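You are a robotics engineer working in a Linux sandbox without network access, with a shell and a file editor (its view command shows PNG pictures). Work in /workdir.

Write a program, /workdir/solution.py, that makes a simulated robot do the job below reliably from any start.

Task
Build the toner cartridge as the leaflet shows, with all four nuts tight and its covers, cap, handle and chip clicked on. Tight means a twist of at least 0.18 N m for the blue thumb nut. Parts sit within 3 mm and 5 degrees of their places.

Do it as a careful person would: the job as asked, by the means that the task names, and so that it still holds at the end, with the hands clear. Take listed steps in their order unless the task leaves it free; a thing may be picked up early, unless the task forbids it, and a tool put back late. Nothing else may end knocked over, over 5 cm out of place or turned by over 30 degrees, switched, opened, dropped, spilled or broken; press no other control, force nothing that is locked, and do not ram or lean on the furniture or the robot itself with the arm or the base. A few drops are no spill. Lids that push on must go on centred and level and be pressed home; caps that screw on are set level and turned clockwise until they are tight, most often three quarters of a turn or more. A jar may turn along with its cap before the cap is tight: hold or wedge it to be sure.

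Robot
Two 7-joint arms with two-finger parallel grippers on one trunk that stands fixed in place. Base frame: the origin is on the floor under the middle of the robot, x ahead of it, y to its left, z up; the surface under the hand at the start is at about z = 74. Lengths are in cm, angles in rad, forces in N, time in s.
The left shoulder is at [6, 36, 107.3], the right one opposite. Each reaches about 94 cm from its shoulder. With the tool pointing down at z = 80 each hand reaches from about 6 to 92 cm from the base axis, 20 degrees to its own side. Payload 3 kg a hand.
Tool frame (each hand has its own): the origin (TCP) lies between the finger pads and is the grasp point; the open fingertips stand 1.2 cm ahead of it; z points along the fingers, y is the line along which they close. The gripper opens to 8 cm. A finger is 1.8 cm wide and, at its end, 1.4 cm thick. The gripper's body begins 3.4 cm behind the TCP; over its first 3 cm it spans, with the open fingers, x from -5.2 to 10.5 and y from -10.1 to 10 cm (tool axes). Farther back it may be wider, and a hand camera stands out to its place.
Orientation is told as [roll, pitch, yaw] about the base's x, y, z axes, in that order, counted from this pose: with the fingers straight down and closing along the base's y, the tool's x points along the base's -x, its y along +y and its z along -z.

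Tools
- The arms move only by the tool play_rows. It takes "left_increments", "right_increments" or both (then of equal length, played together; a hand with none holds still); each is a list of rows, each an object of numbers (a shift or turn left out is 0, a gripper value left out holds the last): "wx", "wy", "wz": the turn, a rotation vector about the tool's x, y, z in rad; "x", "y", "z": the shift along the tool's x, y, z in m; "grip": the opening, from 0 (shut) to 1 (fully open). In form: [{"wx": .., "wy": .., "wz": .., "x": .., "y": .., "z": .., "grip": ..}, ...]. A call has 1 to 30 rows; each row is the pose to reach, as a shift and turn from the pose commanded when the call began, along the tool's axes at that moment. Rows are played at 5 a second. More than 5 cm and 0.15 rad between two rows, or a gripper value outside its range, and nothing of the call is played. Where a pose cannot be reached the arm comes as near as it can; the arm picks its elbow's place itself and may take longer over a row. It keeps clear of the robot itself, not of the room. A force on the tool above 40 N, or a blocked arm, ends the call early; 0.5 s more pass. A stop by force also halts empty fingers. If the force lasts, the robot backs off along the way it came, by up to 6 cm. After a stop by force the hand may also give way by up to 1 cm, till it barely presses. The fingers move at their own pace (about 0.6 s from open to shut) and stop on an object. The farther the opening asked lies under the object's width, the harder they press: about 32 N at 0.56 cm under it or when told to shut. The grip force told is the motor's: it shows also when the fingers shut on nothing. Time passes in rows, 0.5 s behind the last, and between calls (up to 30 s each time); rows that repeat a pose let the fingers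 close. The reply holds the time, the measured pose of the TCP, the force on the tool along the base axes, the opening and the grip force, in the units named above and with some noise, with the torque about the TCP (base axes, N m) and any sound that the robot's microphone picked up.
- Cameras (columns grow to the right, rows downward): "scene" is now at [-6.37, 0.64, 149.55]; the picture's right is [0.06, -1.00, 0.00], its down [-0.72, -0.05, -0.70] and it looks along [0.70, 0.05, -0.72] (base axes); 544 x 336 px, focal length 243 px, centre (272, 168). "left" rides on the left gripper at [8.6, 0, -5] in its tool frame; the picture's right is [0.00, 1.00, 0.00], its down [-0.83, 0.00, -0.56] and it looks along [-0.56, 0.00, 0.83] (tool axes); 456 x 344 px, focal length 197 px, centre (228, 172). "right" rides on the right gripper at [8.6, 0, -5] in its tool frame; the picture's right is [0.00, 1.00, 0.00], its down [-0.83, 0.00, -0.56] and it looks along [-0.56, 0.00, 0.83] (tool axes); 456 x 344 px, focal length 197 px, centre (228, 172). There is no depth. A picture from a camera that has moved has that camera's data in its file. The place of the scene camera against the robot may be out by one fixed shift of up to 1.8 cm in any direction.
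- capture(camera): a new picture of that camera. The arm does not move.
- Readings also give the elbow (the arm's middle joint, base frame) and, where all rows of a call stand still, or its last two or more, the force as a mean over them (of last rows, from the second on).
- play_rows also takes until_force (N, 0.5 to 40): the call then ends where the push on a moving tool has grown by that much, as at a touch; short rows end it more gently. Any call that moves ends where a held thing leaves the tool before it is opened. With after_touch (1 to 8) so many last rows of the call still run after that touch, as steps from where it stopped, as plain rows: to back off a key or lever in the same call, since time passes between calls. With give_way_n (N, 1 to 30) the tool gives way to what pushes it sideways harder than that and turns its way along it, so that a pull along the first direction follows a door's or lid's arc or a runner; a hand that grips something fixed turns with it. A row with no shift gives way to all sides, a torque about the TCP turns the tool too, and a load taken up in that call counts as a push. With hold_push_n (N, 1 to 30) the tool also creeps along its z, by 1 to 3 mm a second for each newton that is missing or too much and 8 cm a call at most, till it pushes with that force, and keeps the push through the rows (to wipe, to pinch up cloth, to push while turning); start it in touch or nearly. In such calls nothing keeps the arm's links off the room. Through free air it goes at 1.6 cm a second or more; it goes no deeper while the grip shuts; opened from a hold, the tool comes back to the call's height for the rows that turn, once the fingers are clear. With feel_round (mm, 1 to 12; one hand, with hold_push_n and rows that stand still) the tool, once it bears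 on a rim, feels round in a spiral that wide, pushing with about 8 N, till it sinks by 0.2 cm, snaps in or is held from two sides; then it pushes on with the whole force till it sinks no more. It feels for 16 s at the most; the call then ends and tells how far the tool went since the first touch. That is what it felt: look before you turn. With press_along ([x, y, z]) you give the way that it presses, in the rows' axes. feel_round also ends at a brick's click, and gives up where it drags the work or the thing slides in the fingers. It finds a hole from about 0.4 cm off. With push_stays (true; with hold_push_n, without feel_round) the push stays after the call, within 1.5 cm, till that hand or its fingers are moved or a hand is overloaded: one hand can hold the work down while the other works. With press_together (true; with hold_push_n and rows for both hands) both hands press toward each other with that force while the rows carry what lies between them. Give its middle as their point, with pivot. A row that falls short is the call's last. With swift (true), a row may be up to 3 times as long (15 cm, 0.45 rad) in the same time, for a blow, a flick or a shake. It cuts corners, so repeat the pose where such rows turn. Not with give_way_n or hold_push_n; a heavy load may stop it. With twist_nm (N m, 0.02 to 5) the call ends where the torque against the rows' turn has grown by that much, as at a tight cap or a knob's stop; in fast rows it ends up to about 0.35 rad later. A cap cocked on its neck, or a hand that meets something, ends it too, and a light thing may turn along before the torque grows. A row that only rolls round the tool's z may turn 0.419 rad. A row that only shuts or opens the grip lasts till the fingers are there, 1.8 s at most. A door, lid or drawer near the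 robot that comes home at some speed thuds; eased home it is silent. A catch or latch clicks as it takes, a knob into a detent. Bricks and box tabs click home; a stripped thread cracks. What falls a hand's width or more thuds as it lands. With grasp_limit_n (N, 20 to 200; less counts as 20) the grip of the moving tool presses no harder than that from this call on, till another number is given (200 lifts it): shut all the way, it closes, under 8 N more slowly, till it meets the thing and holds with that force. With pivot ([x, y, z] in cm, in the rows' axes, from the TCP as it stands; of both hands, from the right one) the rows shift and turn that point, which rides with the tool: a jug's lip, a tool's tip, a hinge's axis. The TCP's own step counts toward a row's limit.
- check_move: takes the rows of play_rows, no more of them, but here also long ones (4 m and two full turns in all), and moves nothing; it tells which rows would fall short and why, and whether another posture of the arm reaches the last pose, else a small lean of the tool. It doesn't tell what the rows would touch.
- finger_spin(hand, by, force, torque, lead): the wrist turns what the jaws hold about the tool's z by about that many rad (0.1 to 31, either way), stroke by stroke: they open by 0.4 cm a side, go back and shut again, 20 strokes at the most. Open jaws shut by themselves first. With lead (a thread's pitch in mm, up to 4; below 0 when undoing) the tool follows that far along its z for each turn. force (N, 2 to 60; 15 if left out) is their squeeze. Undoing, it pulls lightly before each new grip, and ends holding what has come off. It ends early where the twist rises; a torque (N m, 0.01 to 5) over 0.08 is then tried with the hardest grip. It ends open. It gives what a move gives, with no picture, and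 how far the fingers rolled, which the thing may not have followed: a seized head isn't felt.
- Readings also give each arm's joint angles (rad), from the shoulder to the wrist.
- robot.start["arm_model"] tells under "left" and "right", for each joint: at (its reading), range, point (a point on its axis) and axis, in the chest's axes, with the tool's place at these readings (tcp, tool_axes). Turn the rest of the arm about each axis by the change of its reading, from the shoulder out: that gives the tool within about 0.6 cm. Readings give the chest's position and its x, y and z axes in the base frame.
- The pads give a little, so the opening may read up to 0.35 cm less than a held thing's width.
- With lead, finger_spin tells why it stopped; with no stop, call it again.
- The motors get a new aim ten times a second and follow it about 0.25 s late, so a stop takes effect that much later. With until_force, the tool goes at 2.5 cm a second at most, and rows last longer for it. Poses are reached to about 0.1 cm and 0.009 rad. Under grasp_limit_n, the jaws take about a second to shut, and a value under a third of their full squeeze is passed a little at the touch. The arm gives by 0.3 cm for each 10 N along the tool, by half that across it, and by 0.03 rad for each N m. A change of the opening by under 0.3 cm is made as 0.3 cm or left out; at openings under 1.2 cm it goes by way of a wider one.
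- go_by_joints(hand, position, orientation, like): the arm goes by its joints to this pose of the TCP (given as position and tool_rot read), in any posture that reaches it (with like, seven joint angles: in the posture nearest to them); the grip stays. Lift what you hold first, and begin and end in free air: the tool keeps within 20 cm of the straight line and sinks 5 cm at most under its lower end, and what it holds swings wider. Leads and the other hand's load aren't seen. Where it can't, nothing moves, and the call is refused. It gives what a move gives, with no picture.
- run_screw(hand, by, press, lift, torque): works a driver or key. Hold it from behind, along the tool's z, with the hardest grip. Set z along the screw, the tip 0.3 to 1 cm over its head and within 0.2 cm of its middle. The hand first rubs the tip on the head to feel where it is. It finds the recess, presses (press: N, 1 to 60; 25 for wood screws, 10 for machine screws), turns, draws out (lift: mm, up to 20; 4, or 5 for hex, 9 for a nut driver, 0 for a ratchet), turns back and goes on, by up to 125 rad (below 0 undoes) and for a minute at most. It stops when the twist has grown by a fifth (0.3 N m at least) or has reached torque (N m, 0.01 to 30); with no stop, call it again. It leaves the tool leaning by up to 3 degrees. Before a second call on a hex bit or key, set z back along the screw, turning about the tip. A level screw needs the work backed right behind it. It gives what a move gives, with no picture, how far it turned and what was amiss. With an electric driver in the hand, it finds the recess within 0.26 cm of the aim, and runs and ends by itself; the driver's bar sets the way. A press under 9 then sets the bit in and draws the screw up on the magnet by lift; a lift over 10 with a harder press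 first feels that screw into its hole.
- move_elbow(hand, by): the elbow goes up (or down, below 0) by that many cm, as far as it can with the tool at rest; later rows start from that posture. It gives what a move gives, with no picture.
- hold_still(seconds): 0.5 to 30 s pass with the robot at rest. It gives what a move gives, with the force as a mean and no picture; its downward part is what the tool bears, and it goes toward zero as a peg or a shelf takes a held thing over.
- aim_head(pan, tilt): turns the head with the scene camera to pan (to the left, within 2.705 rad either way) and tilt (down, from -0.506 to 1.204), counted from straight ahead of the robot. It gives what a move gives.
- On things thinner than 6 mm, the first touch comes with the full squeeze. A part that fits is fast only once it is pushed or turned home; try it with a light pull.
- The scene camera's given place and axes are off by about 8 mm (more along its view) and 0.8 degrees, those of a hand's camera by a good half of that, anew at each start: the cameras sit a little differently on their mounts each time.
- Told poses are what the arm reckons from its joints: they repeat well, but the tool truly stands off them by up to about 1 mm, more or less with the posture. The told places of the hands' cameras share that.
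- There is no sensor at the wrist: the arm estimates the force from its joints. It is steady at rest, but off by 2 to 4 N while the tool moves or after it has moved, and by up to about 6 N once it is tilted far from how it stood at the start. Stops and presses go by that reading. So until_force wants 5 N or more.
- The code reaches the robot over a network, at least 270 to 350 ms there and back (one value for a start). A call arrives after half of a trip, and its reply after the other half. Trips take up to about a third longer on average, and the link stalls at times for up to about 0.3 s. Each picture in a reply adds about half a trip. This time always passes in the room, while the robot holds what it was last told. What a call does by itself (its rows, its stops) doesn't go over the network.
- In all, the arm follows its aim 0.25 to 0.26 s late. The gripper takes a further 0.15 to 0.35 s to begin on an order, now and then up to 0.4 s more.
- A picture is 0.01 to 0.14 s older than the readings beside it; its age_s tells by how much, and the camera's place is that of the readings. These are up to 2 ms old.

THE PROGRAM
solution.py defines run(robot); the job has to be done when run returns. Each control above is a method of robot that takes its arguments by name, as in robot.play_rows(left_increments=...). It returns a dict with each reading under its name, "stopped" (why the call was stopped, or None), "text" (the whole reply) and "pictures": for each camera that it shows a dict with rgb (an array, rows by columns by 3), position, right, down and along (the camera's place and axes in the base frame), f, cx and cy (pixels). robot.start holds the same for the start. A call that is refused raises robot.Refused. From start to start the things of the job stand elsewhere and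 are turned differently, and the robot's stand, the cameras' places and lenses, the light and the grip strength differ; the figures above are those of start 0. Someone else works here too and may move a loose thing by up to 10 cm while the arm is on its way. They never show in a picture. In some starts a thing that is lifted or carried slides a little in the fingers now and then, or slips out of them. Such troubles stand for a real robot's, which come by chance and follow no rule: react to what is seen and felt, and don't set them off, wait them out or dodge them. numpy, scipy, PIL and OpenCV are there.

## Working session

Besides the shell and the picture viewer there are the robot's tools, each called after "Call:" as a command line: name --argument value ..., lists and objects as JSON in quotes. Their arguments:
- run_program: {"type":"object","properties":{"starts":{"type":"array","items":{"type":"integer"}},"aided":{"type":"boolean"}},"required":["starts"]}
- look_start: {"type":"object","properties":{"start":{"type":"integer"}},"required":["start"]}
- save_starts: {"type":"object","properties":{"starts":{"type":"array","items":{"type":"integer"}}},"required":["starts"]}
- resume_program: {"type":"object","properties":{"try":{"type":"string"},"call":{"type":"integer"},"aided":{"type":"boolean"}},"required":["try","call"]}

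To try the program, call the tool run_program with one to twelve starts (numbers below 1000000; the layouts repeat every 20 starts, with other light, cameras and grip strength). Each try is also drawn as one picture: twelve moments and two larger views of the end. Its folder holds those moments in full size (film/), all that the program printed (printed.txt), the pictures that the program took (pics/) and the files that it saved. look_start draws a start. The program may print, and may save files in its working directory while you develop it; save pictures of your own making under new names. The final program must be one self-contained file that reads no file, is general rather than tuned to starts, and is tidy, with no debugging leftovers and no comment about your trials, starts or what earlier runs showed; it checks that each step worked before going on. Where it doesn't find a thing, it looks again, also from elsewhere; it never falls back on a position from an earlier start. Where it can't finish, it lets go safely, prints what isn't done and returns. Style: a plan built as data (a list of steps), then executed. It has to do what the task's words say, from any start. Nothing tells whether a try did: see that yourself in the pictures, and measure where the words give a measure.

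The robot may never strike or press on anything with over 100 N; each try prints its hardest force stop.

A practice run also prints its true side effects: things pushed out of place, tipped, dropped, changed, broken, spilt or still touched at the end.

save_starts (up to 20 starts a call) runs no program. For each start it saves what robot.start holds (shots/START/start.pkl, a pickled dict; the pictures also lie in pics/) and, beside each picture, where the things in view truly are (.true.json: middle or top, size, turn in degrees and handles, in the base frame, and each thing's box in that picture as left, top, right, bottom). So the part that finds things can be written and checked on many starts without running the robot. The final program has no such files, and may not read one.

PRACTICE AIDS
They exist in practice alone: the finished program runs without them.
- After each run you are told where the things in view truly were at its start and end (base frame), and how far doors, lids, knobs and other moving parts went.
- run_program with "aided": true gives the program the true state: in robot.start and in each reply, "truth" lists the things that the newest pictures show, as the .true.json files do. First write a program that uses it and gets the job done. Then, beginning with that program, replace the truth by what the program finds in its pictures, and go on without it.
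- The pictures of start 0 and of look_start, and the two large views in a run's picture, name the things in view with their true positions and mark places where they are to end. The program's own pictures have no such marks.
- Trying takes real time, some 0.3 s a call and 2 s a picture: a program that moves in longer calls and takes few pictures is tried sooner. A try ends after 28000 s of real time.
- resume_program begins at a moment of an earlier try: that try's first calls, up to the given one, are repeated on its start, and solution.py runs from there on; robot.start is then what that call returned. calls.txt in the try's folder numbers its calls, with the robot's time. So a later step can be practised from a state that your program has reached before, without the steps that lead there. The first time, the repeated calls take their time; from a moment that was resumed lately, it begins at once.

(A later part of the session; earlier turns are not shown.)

View /workdir/runs/029_start50/film.png

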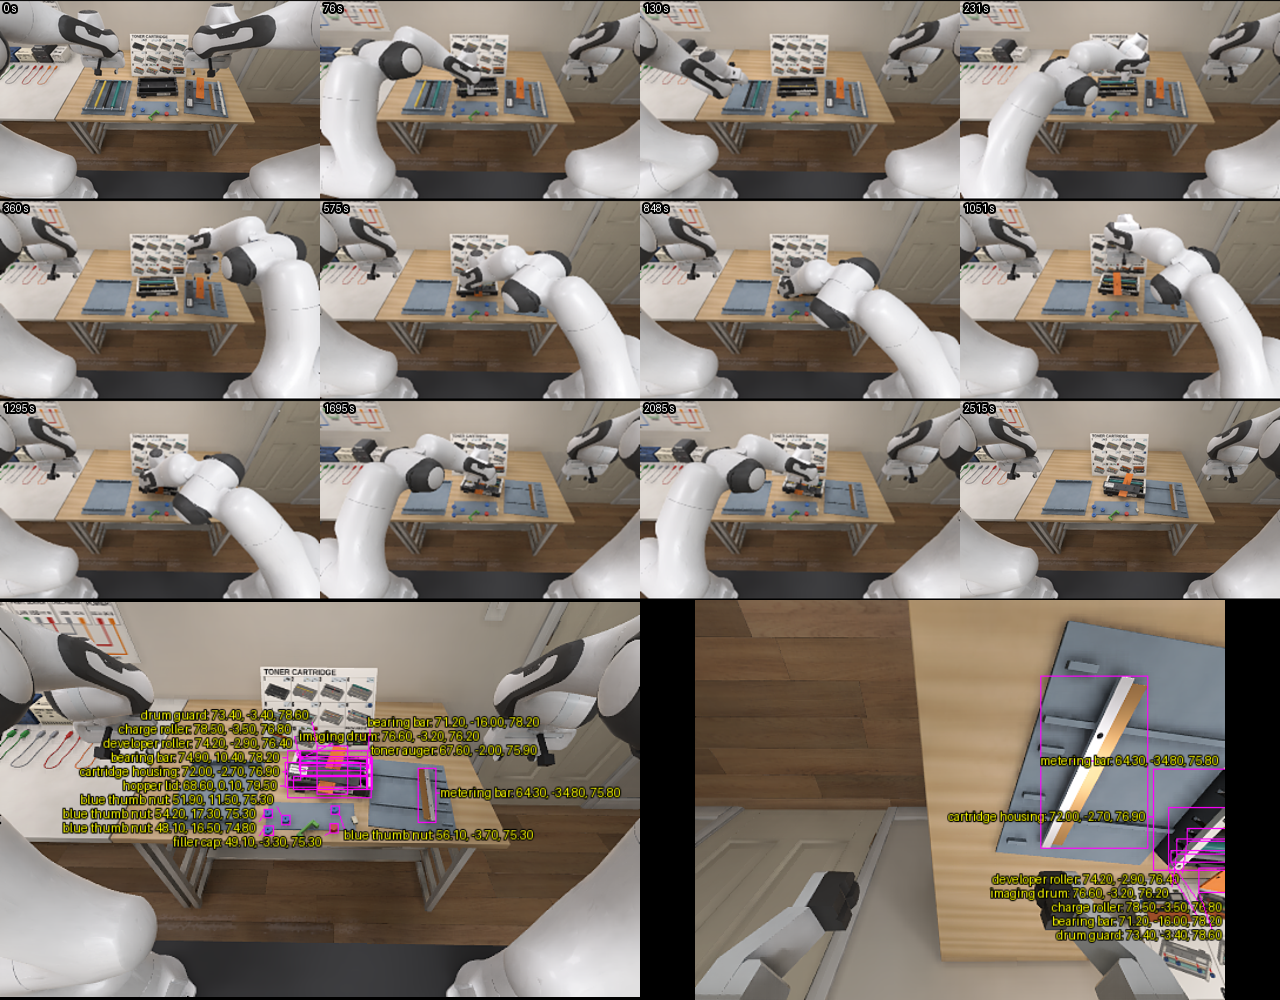

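```bash
cd /workdir && cat src/85_skills.py
```

```text
# ---------------------------------------------------------------- taking, setting down, pressing

ATTEMPTS = 12


def examine(world, arm, part, yaw):
    """Looks closely at a part from two places, and at the housing if the part is on it; returns whether it is seen.

    A part at about the height at which it would rest in the rack or on a plate is taken to rest there.
    """
    small = KINDS[part.name].small
    world.park(world.partner(arm))
    distance, pitch = (16, 0.1) if small else (20, 0.4)
    pictures = [world.view(arm, part.centre, distance, yaw, pitch, offset) for offset in (-5.5, 5.5)]
    if part is not world.housing and math.dist(part.centre, world.housing.centre) < 17:
        world.refind(pictures, world.housing)
    seen = world.refind(pictures, part)
    above_notch, above_plate = part.centre[2] - TABLE - NOTCH, part.shape.lowest(part.frame) - TABLE - PLATE
    if part.name in SLOTS and abs(above_notch) < 0.5 and math.dist(part.centre, world.standing["rack"].centre) < 13:
        part.frame = shift(z=-above_notch) @ part.frame
    elif small and abs(above_plate) < 0.2:
        part.frame = shift(z=-above_plate) @ part.frame
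    return seen


def take(world, part, move):
    """Closes the fingers on the part."""
    arm, tool = move.arm, move.tool()
    world.travel(arm, tool @ shift(z=-2.5), move.grip.to_take)
    arm.settle(tool @ shift(z=-2.5))
    if arm.feel(tool, 0.5, 8) and not alike(arm.tool, tool, 0.3, 0.05):
        arm.back_off(4)
        arm.shunned.append(tool)
        raise Trouble(f"the fingers met something on their way to the {part.name}")
    arm.shut()
    if abs(arm.opening + 0.1 - move.grip.width) > 0.35:
        arm.open(move.grip.to_take)
        arm.back_off()
        raise Trouble(f"the fingers did not close on the {part.name}")
    missed_by = twist(inverse(arm.tool) @ tool) * [1, 0, 1, 0, 1, 0]
    arm.held, arm.move, arm.in_hand = part, move, untwist(missed_by) @ inverse(move.grip.frame)
    part.frame = arm.tool @ arm.in_hand


def let_go(arm):
    arm.open(arm.move.grip.to_leave)
    arm.back_off()


def place_held(arm, station):
    """The best of a station's poses for the part as it now sits in the hand, or None."""
    move = choose([arm], [Grip(inverse(arm.in_hand), arm.move.grip.width, 0.0)], station)
    return move and move.frames[0]


def set_down(world, arm, wanted):
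    """Sets the held part down where wanted or, if that can no longer be done, on some berth."""
    part = arm.held
    for looked in (False, True):
        goal = place_held(arm, leaving(world, part, wanted[None]))
        if goal is None:
            goal = place_held(arm, leaving(world, part, *berths(world, part)))
        if goal is None:
            break
        world.travel(arm, shift(z=2) @ goal @ inverse(arm.in_hand))
        if not looked:
            world.check_hold(world.look(arm), arm, least=PLAIN)
    arm.feel(shift(z=TABLE - part.shape.lowest(part.frame)) @ arm.aim if goal is None else goal @ inverse(arm.in_hand),
             0.5, 7)
    let_go(arm)
    fallen = KINDS[part.name].at_rest(part.frame)
    part.frame = shift(z=part.shape.lowest(part.frame) - part.shape.lowest(fallen)) @ fallen


def push(arm):
    """Presses straight down, harder and harder, until something clicks; returns whether it did."""
    clicks = arm.clicks
    for _ in range(9):
        clicked = arm.clicks > clicks
        stopped = arm.play(arm.path(arm.aim, shift(z=-0.25) @ arm.aim, 0.13))
        if clicked or stopped or arm.reading("ft_force")[2] > 30:
            break
    arm.play([shift(z=0.05) @ arm.tool] * 2)
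    return arm.clicks > clicks


def stance(world, arms, tools, opening, extra=()):
    """The best of some tool poses, given in the housing's frame with their costs, for a hand that holds nothing."""
    grips = [Grip(tool, opening - 1.4, cost) for tool, cost in tools]
    return choose(arms, grips, Station(world.housing.frame[None], Obstacles(world.others() + list(extra)), True))


def fingertips_over(points, yaws, pitches):
    """Poses of a tool whose fingertips hang with their lowest edge over one of the points, and their costs."""
    return [(flat(*point, yaw) @ shift(z=0.6) @ spin(Y * pitch) @ shift(-0.6 * np.sign(pitch), 0, TIP) @ DOWNWARD, i / 10)
            for i, point in enumerate(points) for yaw in yaws for pitch in pitches]


def press_home(world, seat):
    """Presses a part that lies on its seat with the closed fingertips, at one place after another, until it clicks."""
    for points in seat.presses:
        tools = fingertips_over(apply(seat.frame, points), np.arange(8) * math.pi / 4, (-0.3, -0.15, 0, 0.15, 0.3))
        move = stance(world, world.arms, tools, 0.0)
        if move and seat not in world.clicked:
            arm, clicks = move.arm, move.arm.clicks
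            world.park(world.partner(arm))
            world.hover(arm, shift(z=3) @ move.grip.frame, 0.0)
            tool = world.housing.frame @ move.grip.frame
            arm.settle(shift(z=0.5) @ tool)
            arm.feel(shift(z=-0.7) @ tool, 0.3, 7)
            push(arm)
            arm.back_off()
            if arm.clicks > clicks:
                world.clicked.add(seat)


# ---------------------------------------------------------------- mounting a part

def over_seat(world, arm, seat, height):
    """The pose of the tool that holds its part at this height over the seat."""
    return world.housing.frame @ shift(z=height - seat.release) @ arm.move.seated @ inverse(arm.in_hand)


def bring_over(world, arm, seat, suspect):
    """Carries the held part over its seat, and sees how it sits in the fingers and where the housing is."""
    part, taken = arm.held, arm.in_hand
    world.park(world.partner(arm))
    for looks in range(3):
        world.travel(arm, over_seat(world, arm, seat, seat.stops[0] + 2.5))
        picture = world.look(arm)
        world.check_hold(picture, arm, suspect=suspect and not looks)
        if not alike(arm.in_hand, taken, 0.35, 0.08):
            goal = place_held(arm, seating(world, part, seat))
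            if goal is None:
                raise Trouble(f"the {part.name} can't be mounted as it is held")
            arm.move.seated, taken = inverse(world.housing.frame) @ goal, arm.in_hand
        elif world.track(picture, world.housing):
            return
        else:
            world.oversee(arm)
    world.travel(arm, over_seat(world, arm, seat, seat.stops[0] + 2.5))


def line_up(world, arm, seat, height):
    """Brings the held part to this height, right over its seat."""
    for _ in range(3):
        arm.settle(over_seat(world, arm, seat, height), 1.0)
        picture = world.look(arm)
        world.check_hold(picture, arm, slides=())
        world.track(picture, world.housing)
        if alike(arm.tool, over_seat(world, arm, seat, height), 0.15, 0.015):
            break
    arm.settle(over_seat(world, arm, seat, height), 1.0)


def is_short(arm, goal):
    return arm.tool[2, 3] - goal[2, 3] > 0.2


def feel_round(arm, goal):
    """Presses on a part that stands on a rim and, if it still does not sink, feels round for its place."""
    for options in ({}, {"feel_round": 4}):
        if is_short(arm, goal):
            arm.press(8, **options)


def swing(arm, goal):
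    """Swings a bar that is on its stud a little each way, till its other hole finds the pin."""
    stud = pose(apply(arm.held.frame, BAR_HOLES[0] * X))
    for turn in (0.012, -0.012, 0.025, -0.025):
        if is_short(arm, goal):
            turned = stud @ spin(Z * turn) @ inverse(stud) @ goal
            touching = shift(z=arm.tool[2, 3] - goal[2, 3] - 0.1) @ turned
            arm.play(arm.path(arm.aim, touching, 0.05) + arm.path(touching, turned, 0.1), until_force=6)


def put_on(world, arm, seat, again):
    """Lines the held part up over its seat and lowers it; returns whether it went all the way."""
    part, kind = arm.held, KINDS[seat.name]
    bring_over(world, arm, seat, again)
    for height, below in zip(seat.stops, seat.stops[1:] + (seat.release,)):
        line_up(world, arm, seat, height)
        goal, before = over_seat(world, arm, seat, below), arm.in_hand
        arm.feel(goal, 0.3, 7)
        if seat.seek:
            seat.seek(arm, goal)
        if not kind.small:
            world.check_hold(world.look(arm), arm)
        short = part.centre[2] - apply(goal @ before, part.shape.middle)[2]
        if short > 0.3 or kind.off(before, arm.in_hand)[1] > 0.04:
            arm.go([(shift(z=seat.stops[0] + 1 - below) @ arm.tool, 1.0)])
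            world.oversee(arm)
            return False
    return True


def misfit(world, part, seat):
    """How far a part is from its seat: sideways, in height at its worse end, and by what angle."""
    goal = world.housing.frame @ shift(z=seat.rest) @ seat.frame
    x, y, z = part.centre - apply(goal, part.shape.middle)
    return math.hypot(x, y), abs(z) + abs(part.frame[2, 0]) * part.shape.radius, KINDS[part.name].off(part.frame, goal)[1]


def is_on(world, part, seat):
    """Whether a part lies on its seat. A roller that is low enough can only be in its slots."""
    limits = (1.2 if part.name in SLOTS else 0.3, 0.6, 0.2 if KINDS[part.name].small else 0.08)
    return np.less(misfit(world, part, seat), limits).all()


def is_caught(world, part, seat):
    """Whether a roller lies in its slots with one collar up on the end wall."""
    sideways, height, angle = misfit(world, part, seat)
    return part.name in SLOTS and sideways < 1.0 and 0.02 < angle < 0.12 and height > 0.6


def ease_in(world, part):
    """Pinches a caught roller near its high end, and lifts and draws it off the wall."""
    outward, width = X * np.sign(part.frame[2, 0]), KINDS[part.name].grips[0].width
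    end = apply(inverse(world.housing.frame), apply(part.frame, 11.2 * outward))
    grips = from_above(*end[:2], WALL + 0.1, LENGTHWISE, width)
    move = stance(world, world.arms, [(grip.frame, grip.cost) for grip in grips], grips[0].to_take)
    if move is None:
        raise Trouble(f"there is no room to ease the {part.name} in")
    arm, tool = move.arm, move.tool()
    world.park(world.partner(arm))
    world.travel(arm, shift(z=2.5) @ tool, move.grip.to_take)
    arm.settle(shift(z=2.5) @ tool)
    arm.feel(tool, 0.5, 8)
    arm.shut()
    arm.feel(pose(0.3 * Z - 0.6 * part.frame[:3, :3] @ outward) @ arm.aim, 0.1, 8)
    arm.open(move.grip.to_leave)
    arm.back_off()


def next_part(world, seat):
    """The handiest loose part of the kind that the seat takes."""
    parts = [part for part in world.loose if part.name == seat.name]
    if not parts:
        parts = [unplaced(seat.name)]
        world.search(parts[0])
        world.loose += parts
    goal = world.housing.frame @ seat.frame
    parts.sort(key=lambda part: math.dist(part.centre, goal[:3, 3]) + 30 * slant(part.frame))
    return next((part for part in parts[:-1] if is_on(world, part, seat) or route(world, part, seat)), parts[-1])


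def recover(world):
    """Sets down what a hand still holds, and takes the hands off the work."""
    for arm in world.arms:
        for _ in range(3):
            with contextlib.suppress(Trouble):
                if arm.held:
                    set_down(world, arm, shift(z=0.1) @ arm.move.frames[0])
                elif arm.pressing:
                    arm.back_off()


def make_move(world, part, move, seat):
    """Takes a part to a berth or to its seat; there it is pressed home if it is one that clicks on."""
    arm = move.arm
    take(world, part, move)
    if move.seated is None:
        set_down(world, arm, move.frames[1])
        return
    clicks = arm.clicks
    if not any(put_on(world, arm, seat, again) for again in (False, True, True)):
        raise Trouble(f"the {part.name} would not go on")
    if seat.presses and (arm.clicks > clicks or push(arm)):
        world.clicked.add(seat)
    let_go(arm)
    part.frame = world.housing.frame @ shift(z=seat.rest) @ seat.frame


def make_room(world, part):
    """Moves a neighbour away from a part that can't be got at."""
    def way_out(other):
        sets = [berths(world, other)] + ([small_berths(world, other, upright=False)] if KINDS[other.name].small else [])
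        frames, costs = map(np.concatenate, zip(*sets))
        return move_away(world, other, frames, costs + 9 * alike(frames, part.frame, 10, math.pi))

    gaps = {other: other.shape.distance(apply(inverse(other.frame), [part.centre]))[0] for other in world.loose}
    for other in sorted((other for other in gaps if other is not part and gaps[other] < 8), key=gaps.get):
        move = way_out(other)
        if move and examine(world, move.arm, other, move.arm.yaw(move.tool())) and (move := way_out(other)):
            world.park(world.partner(move.arm))
            return make_move(world, other, move, None)


def bring(world, part, seat):
    """Brings a part to its seat, by as many moves as it takes, until it is seen to sit there.

    One that clicks on but has not done so in the hand is pressed with the fingertips, and else put
    on anew. One that can't be got at is looked at from other sides, and room is made around it.
    """
    arm, pressed, stuck = None, False, 0
    for _ in range(ATTEMPTS):
        try:
            move = None if stuck or (arm and misfit(world, part, seat)[0] < 0.7) else route(world, part, seat)
            arm, expected = move.arm if move else arm or world.nearer_arm(part.centre), part.frame
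            yaw = arm.easiest_yaw(expected) + (-1) ** stuck if stuck else arm.yaw(move.tool() if move else arm.tool)
            seen = examine(world, arm, part, yaw)
            if seat in world.clicked or (seen and is_on(world, part, seat) and not seat.presses):
                return
            if not seen:
                world.search(part)
            elif is_caught(world, part, seat):
                ease_in(world, part)
                part.frame = world.housing.frame @ seat.frame
            elif is_on(world, part, seat) and not pressed:
                pressed = True
                press_home(world, seat)
            elif KINDS[part.name].travel(part.frame, expected) < 3:
                move = route(world, part, seat)
                stuck = 0 if move else stuck + 1
                if move and move.arm is arm:
                    pressed = False
                    make_move(world, part, move, seat)
                elif stuck in (2, 3):
                    make_room(world, part)
                elif stuck > 3:
                    break
                arm = move.arm if move else arm
        except Lost:
            raise
        except Trouble as trouble:
            print(f"  {trouble}")
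            recover(world)
    raise Trouble(f"the {part.name} could not be brought to its place")


def mount(world, seat):
    """Mounts a part, which counts as a piece of the housing from then on."""
    part = next_part(world, seat)
    bring(world, part, seat)
    world.loose.remove(part)
    world.mounted[seat] = seat.rest
    world.assemble()


def draw_near(world, easy=72.0, farthest=3.8):
    """Slides the housing toward the robot if it stands at the end of the arms' reach."""
    housing = world.housing
    things = Obstacles([(body.shape, body.frame) for body in world.bodies if body is not housing]).points
    for _ in range(3):
        ways = [way for way in np.arange(0, min(housing.frame[0, 3] - easy, farthest), 0.2)
                if housing.shape.distance(apply(inverse(shift(-way) @ housing.frame), things)).min() > 1.2]
        move = choose(world.arms, KINDS["housing"].grips, taking(world, housing, housing.frame))
        if not move or max(ways, default=0) < 1:
            return
        with contextlib.suppress(Trouble):
            if not examine(world, move.arm, housing, move.arm.yaw(move.tool())):
                world.search(housing)
            elif alike(housing.frame, move.frames[0], 1.0, 0.05):
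                move.frames[0] = housing.frame
                take(world, housing, move)
                move.arm.feel(shift(-max(ways)) @ move.arm.aim, 0.5, 15)
                let_go(move.arm)
                return


# ---------------------------------------------------------------- tightening a nut

STROKE, LEAD, NUT_OPENING, NUT_HOLD, TORQUE = 4.9, 0.1, 3.3, 2.1, 0.25
SWEEP = Shape(step=1.0).rod((0, 0, 0), 2, (3, 30), 11.5)


def hold_down(world, arm, turning):
    """Presses on the bearing bar of the arm's side, so that the housing does not turn with a nut.

    The hand leans outward, to leave room for the other wrist.
    """
    points = [(x, 13.3 * arm.side, END_WALL + 0.8) for x in (2, 0.5, -5.5)]
    tools = fingertips_over(points, np.array([0, -0.3, 0.3]) - arm.side * HALF, [-0.3])
    move = stance(world, [arm], tools, 0.0, [(SWEEP, pose(turning))])
    if move:
        world.hover(arm, shift(z=4) @ move.grip.frame, 0.0)
        tool = world.housing.frame @ move.grip.frame
        arm.go([(shift(z=0.4) @ tool, 1.5)])
        arm.pressing = True
        arm.feel(shift(z=-0.9) @ tool, 0.25, 7)
        arm.press(15, push_stays=True)


def stroke(arm):
    """Turns the held nut as far as the wrist goes and takes it anew; returns whether the twist stopped it.

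    The fingers turn back above the nut, where they pass over the lid's neck.
    """
    turn = [{"wz": STROKE * i / 12, "z": 0.0015 * i / 12} for i in range(1, 13)]
    back = [{"wz": STROKE * i / 12, "z": -0.018} for i in range(12, -1, -1)]
    rows = turn + [turn[-1], {**turn[-1], "grip": NUT_OPENING / 8}] + back + [back[-1], {}, {"grip": 0.0}]
    stopped = arm.rows(rows, twist_nm=0.45)
    if stopped and "torque" not in stopped:
        raise Trouble("the hand met something while it turned the nut")
    return bool(stopped)


def screw_down(world, arm, seat):
    """Runs a nut down its stud and pulls it tight; returns whether it came to the torque."""
    def start():
        centre = apply(world.housing.frame @ seat.frame, Z * NUT_HOLD)
        return tool_at(centre, arm.easiest_yaw(pose(centre)) + STROKE / 2)

    world.hover(arm, shift(z=4) @ inverse(world.housing.frame) @ start(), NUT_OPENING + 0.5)
    arm.settle(shift(z=2) @ start())
    if arm.feel(start(), 0.5, 8):
        raise Trouble("the fingers met something on their way to the nut")
    arm.settle(start())
    arm.shut()
    for _ in range(2 + int(2 * math.pi * world.mounted[seat] / LEAD / STROKE)):
        if abs(arm.opening - 2.5) > 0.3:
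            raise Trouble("the fingers did not close on the nut")
        if stroke(arm):
            break
    arm.open(NUT_OPENING)
    arm.settle(pose(start()[:3, 3], arm.aim[:3, :3]))
    for _ in range(5):
        stopped = arm.call("finger_spin", hand=arm.name, by=6, force=60, torque=TORQUE, lead=10 * LEAD)["stopped"]
        arm.aim = arm.tool
        if stopped:
            return "torque asked for" in stopped
    return False


def height_on_stud(world, arm, seat):
    """How far above its seat the hand's camera sees a nut."""
    picture, heights = world.look(arm), np.arange(-0.1, 1.0, 0.03)
    world.track(picture, world.housing)
    frames = world.housing.frame @ pose(np.outer(heights, Z)) @ seat.frame
    world.mounted[seat] = max(heights[rating([picture], KINDS["nut"].shape, frames).argmax()], 0.0)
    world.assemble()
    return world.mounted[seat]


def tighten(world, seat):
    """Screws down the nut that waits on this stud, while the other hand holds the housing."""
    for _ in range(3):
        stud = apply(world.housing.frame @ seat.frame, Z * NUT_HOLD)
        arms = sorted(world.arms, key=lambda arm: -arm.side * seat.frame[1, 3])
        arm = next((arm for arm in arms if arm.spare(tool_at(stud)) > 0.3), None)
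        if arm is None:
            break
        try:
            other = world.partner(arm)
            if arm is arms[0] and not other.pressing:
                world.park(arm)
                hold_down(world, other, stud)
            if arm is not arms[0] or not other.pressing:
                world.park(other)
            try:
                tight = screw_down(world, arm, seat)
            finally:
                arm.open(NUT_OPENING)
                arm.back_off(4)
            if height_on_stud(world, arm, seat) < 0.3 and tight:
                return
        except Trouble as trouble:
            print(f"  {trouble}")
            recover(world)
            world.park(world.partner(arm))
            world.oversee(arm)
    raise Trouble("the nut is not tight")
```

```bash
cd /workdir
cp -r src old/src_ctx10; cat src/70_planning.py src/90_plan.py
```

```text
# ---------------------------------------------------------------- choosing arm, grip and place

@dataclass(eq=False)
class Seat:
    """Where a part belongs, in the housing's frame, and how it gets there.

    stops: the heights above the seat at which it is lined up on its way down. release: the height
    at which it is let go or pressed. rest: the height at which it then stays. presses: points on
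    the part where fingertips may press it home; only parts that click on have them. seek: how it
    finds its place when it comes down on a rim.
    """
    name: str
    frame: np.ndarray
    stops: tuple
    release: float
    rest: float = 0.0
    presses: tuple = ()
    seek: Callable = None


@dataclass(eq=False)
class Station:
    """The poses that a part may have at one end of a move, and what the hand has to mind there.

    facing: how much it matters that the hand's camera is on the robot's side.
    """
    frames: np.ndarray
    obstacles: Obstacles
    taking: bool = False
    floors: np.ndarray = TABLE
    steepest: float = 1.1
    costs: np.ndarray = 0.0
    facing: float = 0.0


@dataclass(eq=False)
class Move:
    """An arm, a grip, and the part's pose at each station; seated: the last in the housing's frame, if it is a seat."""
    arm: Arm
    grip: Grip
    frames: list
    cost: float
    seated: np.ndarray = None

    def tool(self, station=0):
        return self.frames[station] @ self.grip.frame


def crowding(gap):
    """What it costs to have so little room."""
    return np.where(gap > 0.04, 1.2 * np.clip(1 - gap / 0.5, 0, 1) ** 2 + 0.3 * np.clip(1 - gap / 1.5, 0, 1), np.inf)


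def best_move(arm, grips, stations):
    """The cheapest move of one arm. Room is the slowest to reckon, so it is guessed until a choice hangs on it."""
    strains, costs = [], []
    for station in stations:
        tools = station.frames[:, None] @ np.array([grip.frame for grip in grips])
        strain = (arm.strain(tools, station.steepest) + np.reshape(station.costs, (-1, 1))
                  + station.facing * (1 + tools[..., 0, 0]))
        guess = strain + 0.25 + crowding(hand_shape(3.0).lowest(tools) - np.reshape(station.floors, (-1, 1)))
        usable = np.isfinite(guess).any(0)
        grips = list(itertools.compress(grips, usable))
        strains, costs = ([table[:, usable] for table in tables] for tables in (strains + [strain], costs + [guess]))
        if not grips:
            return None
    totals = np.array([grip.cost for grip in grips]) + sum(cost.min(0) for cost in costs)
    checked, best = set(), None
    for _ in range(2000):
        g = totals.argmin()
        if totals[g] >= (best.cost if best else np.inf):
            break
        grip, rows = grips[g], [cost[:, g].argmin() for cost in costs]
        for end, (station, row) in enumerate(zip(stations, rows)):
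            if (end, row, g) not in checked:
                checked.add((end, row, g))
                hand = hand_shape(round(grip.to_take if station.taking else grip.to_leave, 1))
                gap = station.obstacles.gap(hand, station.frames[row] @ grip.frame)
                costs[end][row, g] = strains[end][row, g] + crowding(gap)
        total = grip.cost + sum(cost[row, g] for cost, row in zip(costs, rows))
        if total < (best.cost if best else np.inf):
            best = Move(arm, grip, [station.frames[row] for station, row in zip(stations, rows)], total)
        totals[g] = grip.cost + sum(cost[:, g].min() for cost in costs)
    return best


def choose(arms, grips, *stations):
    """The cheapest move of any of the arms; None if nothing will do."""
    if not all(len(station.frames) for station in stations):
        return None
    return min(filter(None, (best_move(arm, grips, stations) for arm in arms)), key=lambda m: m.cost, default=None)


def taking(world, part, frame):
    kind = KINDS[part.name]
    obstacles = Obstacles(world.others(part) + [(part.shape, frame)])
    return Station(kind.same_as(frame), obstacles, True, part.shape.lowest(frame) if kind.small else TABLE)


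def leaving(world, part, frames, costs=0.0, steepest=1.1, facing=0.0):
    floors = part.shape.lowest(frames) - 0.1 if KINDS[part.name].small else TABLE
    return Station(frames, Obstacles(world.others(part)), False, floors, steepest, costs, facing)


def seating(world, part, seat):
    kind = KINDS[part.name]
    frames = kind.same_as(world.housing.frame @ shift(z=seat.release) @ seat.frame)
    return leaving(world, part, frames, steepest=0.35 if kind.small else 0.65, facing=0.3)


def spots_on(plate, border):
    """Places all over a plate, in its frame."""
    return grid(*[spaced(border - size, size - border, 2.5) for size in plate.shape.corners.max(0)[:2]], [PLATE])


def small_berths(world, part, upright=True):
    """Poses in which a small part can be set down in order to be taken anew, and what each costs.

    It may be let go a little tilted, and falls upright; or it is laid with its top toward the
    robot, where there is room for the hand to lean that sets it up.
    """
    spots = np.concatenate([apply(plate.frame, spots_on(plate, 2)) for plate in world.plates])
    points = Obstacles(world.others(part)).points
    room = cKDTree(points[points[:, 2] > TABLE + PLATE + 0.45, :2]).query(spots[:, :2])[0] - part.shape.radius
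    merit = np.minimum(room, 6) - 0.1 * np.linalg.norm(spots - part.centre, axis=1)
    chosen = []
    for spot in spots[room > 1.5][np.argsort(-merit[room > 1.5])]:
        if len(chosen) < 8 and all(math.dist(spot, other) > 5 for other in chosen):
            chosen.append(spot)
    if upright:
        sways = [(X, 0.13), (X, 0.26), (X, KINDS[part.name].sway), (Y, 0.26)]
        tilts = [UPRIGHT] + [side * angle * axis for axis, angle in sways for side in (-1, 1)]
        turns = [(yaw, tilt, tilt) for yaw in np.arange(12) * math.pi / 6 for tilt in tilts]
    else:
        turns = [(yaw - side * HALF, X * (side * HALF + tilt), tilt)
                 for yaw in (-0.3, 0, 0.3) for side in (-1, 1) for tilt in np.arange(-4, 5) * math.pi / 24]
        turns += [(side * HALF, UPSIDE_DOWN, math.pi) for side in (-1, 1)]
    lying = np.array([flat(0, 0, 0.1, yaw) @ KINDS[part.name].lying(rest) for yaw, rest, _ in turns])
    frames = pose(np.reshape(chosen, (-1, 1, 3))) @ lying
    costs = [1.5 * np.linalg.norm(tilt) for *_, tilt in turns] + 0.15 * RANDOM.random(frames.shape[:2])
    return frames.reshape(-1, 4, 4), costs.ravel()


def relief(world, part):
    """A function that tells how high over the table things stand at given points; loose things count as towers."""
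    def cells(points):
        return tuple(np.clip((points[..., i] - start) * 4, 0, 599).astype(int) for i, start in enumerate((30, -75)))

    heights = np.zeros((600, 600))
    heights[:cells(np.array([TABLE_EDGE, 0]))[0]] = 50
    for body in world.bodies:
        if body is not part:
            points = apply(body.frame, np.r_[body.shape.skin[:, :3], body.shape.lines[:, :3]])
            np.maximum.at(heights, cells(points), 50 if body in world.loose else points[:, 2] - TABLE)
    heights = ndimage.grey_closing(heights, 5)
    return lambda points: heights[cells(points)]


def long_berths(world, part):
    """Poses in which a long part lies steady and clear of all else, and what each costs."""
    lying, height_at = KINDS[part.name].lying(UPRIGHT), relief(world, part)
    length, width = apply(lying, part.shape.corners).max(0)[:2]
    sole = grid(spaced(-0.9 * length, 0.9 * length, 0.3), [-0.6 * width, 0.6 * width], [0])
    around = grid(spaced(-length - 1, length + 1, 0.4), spaced(-width - 1, width + 1, 0.4), [0])
    quarters = (sole[:, None, :2] * grid([-1, 1], [-1, 1]) > [0.3 * length, 0]).all(2)
    spots, frames = pose(grid(np.arange(48, 80, 1.3), np.arange(-45, 50, 1.7), [0])), []
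    for yaw in np.arange(12) * math.pi / 6:
        places = spots @ spin(Z * yaw)
        levels = height_at(apply_each(places, around)).max(1)
        steady = ((height_at(apply_each(places, sole)) > levels[:, None] - 0.08) @ quarters).all(1)
        places[:, 2, 3] = TABLE + levels + 0.1
        frames.append(places[steady & (levels < END_WALL)] @ lying)
    frames = RANDOM.permutation(np.concatenate(frames))[:2500]
    return frames, 0.01 * apart(frames, part.frame)[0] + 0.2 * np.abs(part.shape.lowest(frames) - TABLE - PLATE)


def berths(world, part):
    return small_berths(world, part) if KINDS[part.name].small else long_berths(world, part)


def onward(world, kind, frames, home):
    """For each pose of a part, the least that it would cost to bring it from there to its seat."""
    grips, costs = np.array([grip.frame for grip in kind.grips]), np.array([grip.cost for grip in kind.grips])
    return np.min([(arm.strain(frames[:, None] @ grips) + arm.strain(home.frames[:, None] @ grips, home.steepest).min(0)
                    + costs).min(1, initial=np.inf) for arm in world.arms], axis=0)


def route(world, part, seat):
    """The next move of a part: to its seat if one hold will do, else to a berth from which it can go on."""
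    kind, home, here = KINDS[part.name], seating(world, part, seat), taking(world, part, part.frame)
    direct = choose(world.arms, kind.grips, here, home)
    if direct:
        direct.seated = inverse(world.housing.frame) @ direct.frames[1]
        return direct
    frames, costs = berths(world, part)
    if not kind.small:
        costs = costs + onward(world, kind, frames, home)
    for _ in range(8):
        move = choose(world.arms, kind.grips, here, leaving(world, part, frames, costs))
        if not move:
            break
        left = flat(*move.frames[1][:3, 3], heading(move.frames[1])) if kind.small else move.frames[1]
        if choose(world.arms, kind.grips, taking(world, part, shift(z=-0.1) @ left), home):
            return move
        other = ~alike(frames, move.frames[1], 1.5, 4 if kind.small else 1)
        frames, costs = frames[other], costs[other]
    return move_away(world, part, *small_berths(world, part, upright=False)) if kind.small else None


def move_away(world, part, frames, costs):
    """The cheapest move of a part to one of these berths that is not where it lies already."""
    there = leaving(world, part, frames, costs + 9 * alike(frames, part.frame, 4, 0.6))
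    return choose(world.arms, KINDS[part.name].grips, taking(world, part, part.frame), there)


# ---------------------------------------------------------------- the plan

def roller_seat(name):
    """There is no room for fingers beside a seated roller: it is let go in the mouth of its slots."""
    x, bottom = SLOTS[name]
    mouth = END_WALL + 0.03 - bottom
    return Seat(name, flat(x, 0, bottom + 0.3, -HALF), (mouth + 0.5,), mouth)


def bar_seat(y):
    return Seat("bar", shift(0.31, y, END_WALL), (2.45, 1.15), 0.15, seek=swing)


def nut_seat(y):
    return Seat("nut", shift(STUD_X, y, 4.2 if abs(y) < 10 else 4.6), (1.6,), 0.75, rest=0.62, seek=feel_round)


LID = Seat("lid", flat(HOPPER_X, 0, 3.2, -HALF), (0.8,), 0.1, seek=feel_round,
           presses=([(0, 0, 0.8)], [(-6, -0.3, 0.8)], [(6, -0.3, 0.8)]))
METERING = Seat("metering", flat(STUD_X, 0, WALL, -HALF), (2.2,), 0.25, seek=feel_round)
NUTS = [nut_seat(y) for y in (-6.2, -13.3, 6.2, 13.3)]
GUARD = Seat("guard", flat(5.21, 0, WALL, -HALF), (0.8,), 0.12, seek=feel_round,
             presses=([(0, 2.0, 0.26)], [(-6.5, 2.0, 0.26)], [(6.5, 2.0, 0.26)]))
CHIP = Seat("chip", flat(-8.73, 9.53, 1.53, -HALF), (1.15,), 0.3, seek=feel_round,
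            presses=([(0, -0.3, 1.48), (0, -0.6, 1.48)],))
HANDLE = Seat("handle", flat(HOPPER_X, 0, 4.0, -HALF), (1.15,), 0.12, seek=feel_round, presses=([(0, 0, 2.75)],))
CAP = Seat("cap", shift(HOPPER_X, -8.8, 4.0), (1.2,), 0.12, seek=feel_round, presses=([(0, 0, 1.42)],))


class Step(NamedTuple):
    """Steps of one stage are shown in one picture of the leaflet, and may be done in any order."""
    stage: int
    title: str
    skill: Callable
    arguments: tuple = ()


PLAN = [
    Step(0, "find the parts", survey),
    Step(1, "set the housing within reach", draw_near),
    Step(2, "lay in the auger", mount, (roller_seat("auger"),)),
    Step(2, "lay in the supply roller", mount, (roller_seat("supply"),)),
    Step(3, "lay in the developer roller", mount, (roller_seat("developer"),)),
    Step(3, "lay in the charge roller", mount, (roller_seat("charge"),)),
    Step(4, "lay in the drum", mount, (roller_seat("drum"),)),
    Step(5, "put on the left bearing bar", mount, (bar_seat(13.3),)),
    Step(5, "put on the right bearing bar", mount, (bar_seat(-13.3),)),
    Step(6, "click on the hopper lid", mount, (LID,)),
    Step(7, "put on the metering bar", mount, (METERING,)),
    *[Step(8, f"put on nut {i}", mount, (seat,)) for i, seat in enumerate(NUTS, 1)],
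    *[Step(9, f"tighten nut {i}", tighten, (seat,)) for i, seat in enumerate(NUTS, 1)],
    Step(10, "click on the drum guard", mount, (GUARD,)),
    Step(11, "click on the chip", mount, (CHIP,)),
    Step(11, "click on the handle", mount, (HANDLE,)),
    Step(11, "click on the cap", mount, (CAP,)),
]


def carry_out(world, plan, tries=3):
    """Does the steps stage by stage; one that fails waits for the rest of its stage. Gives those not done."""
    todo, failures = list(plan), dict.fromkeys(plan, 0)
    while todo:
        step = min((step for step in todo if step.stage == todo[0].stage), key=failures.get)
        if failures[step] == tries:
            break
        try:
            step.skill(world, *step.arguments)
        except (Trouble, world.robot.Refused) as trouble:
            print(f"Could not {step.title}: {trouble}.")
            failures[step] += 1
            recover(world)
        else:
            print(f"Done: {step.title}.")
            todo.remove(step)
    return todo


def run(robot):
    world = World(robot)
    left_undone = carry_out(world, PLAN)
    recover(world)
    for arm in world.arms:
        with contextlib.suppress(Trouble):
            world.park(arm)
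    if left_undone:
        print(f"Not done: {'; '.join(step.title for step in left_undone)}.")
```

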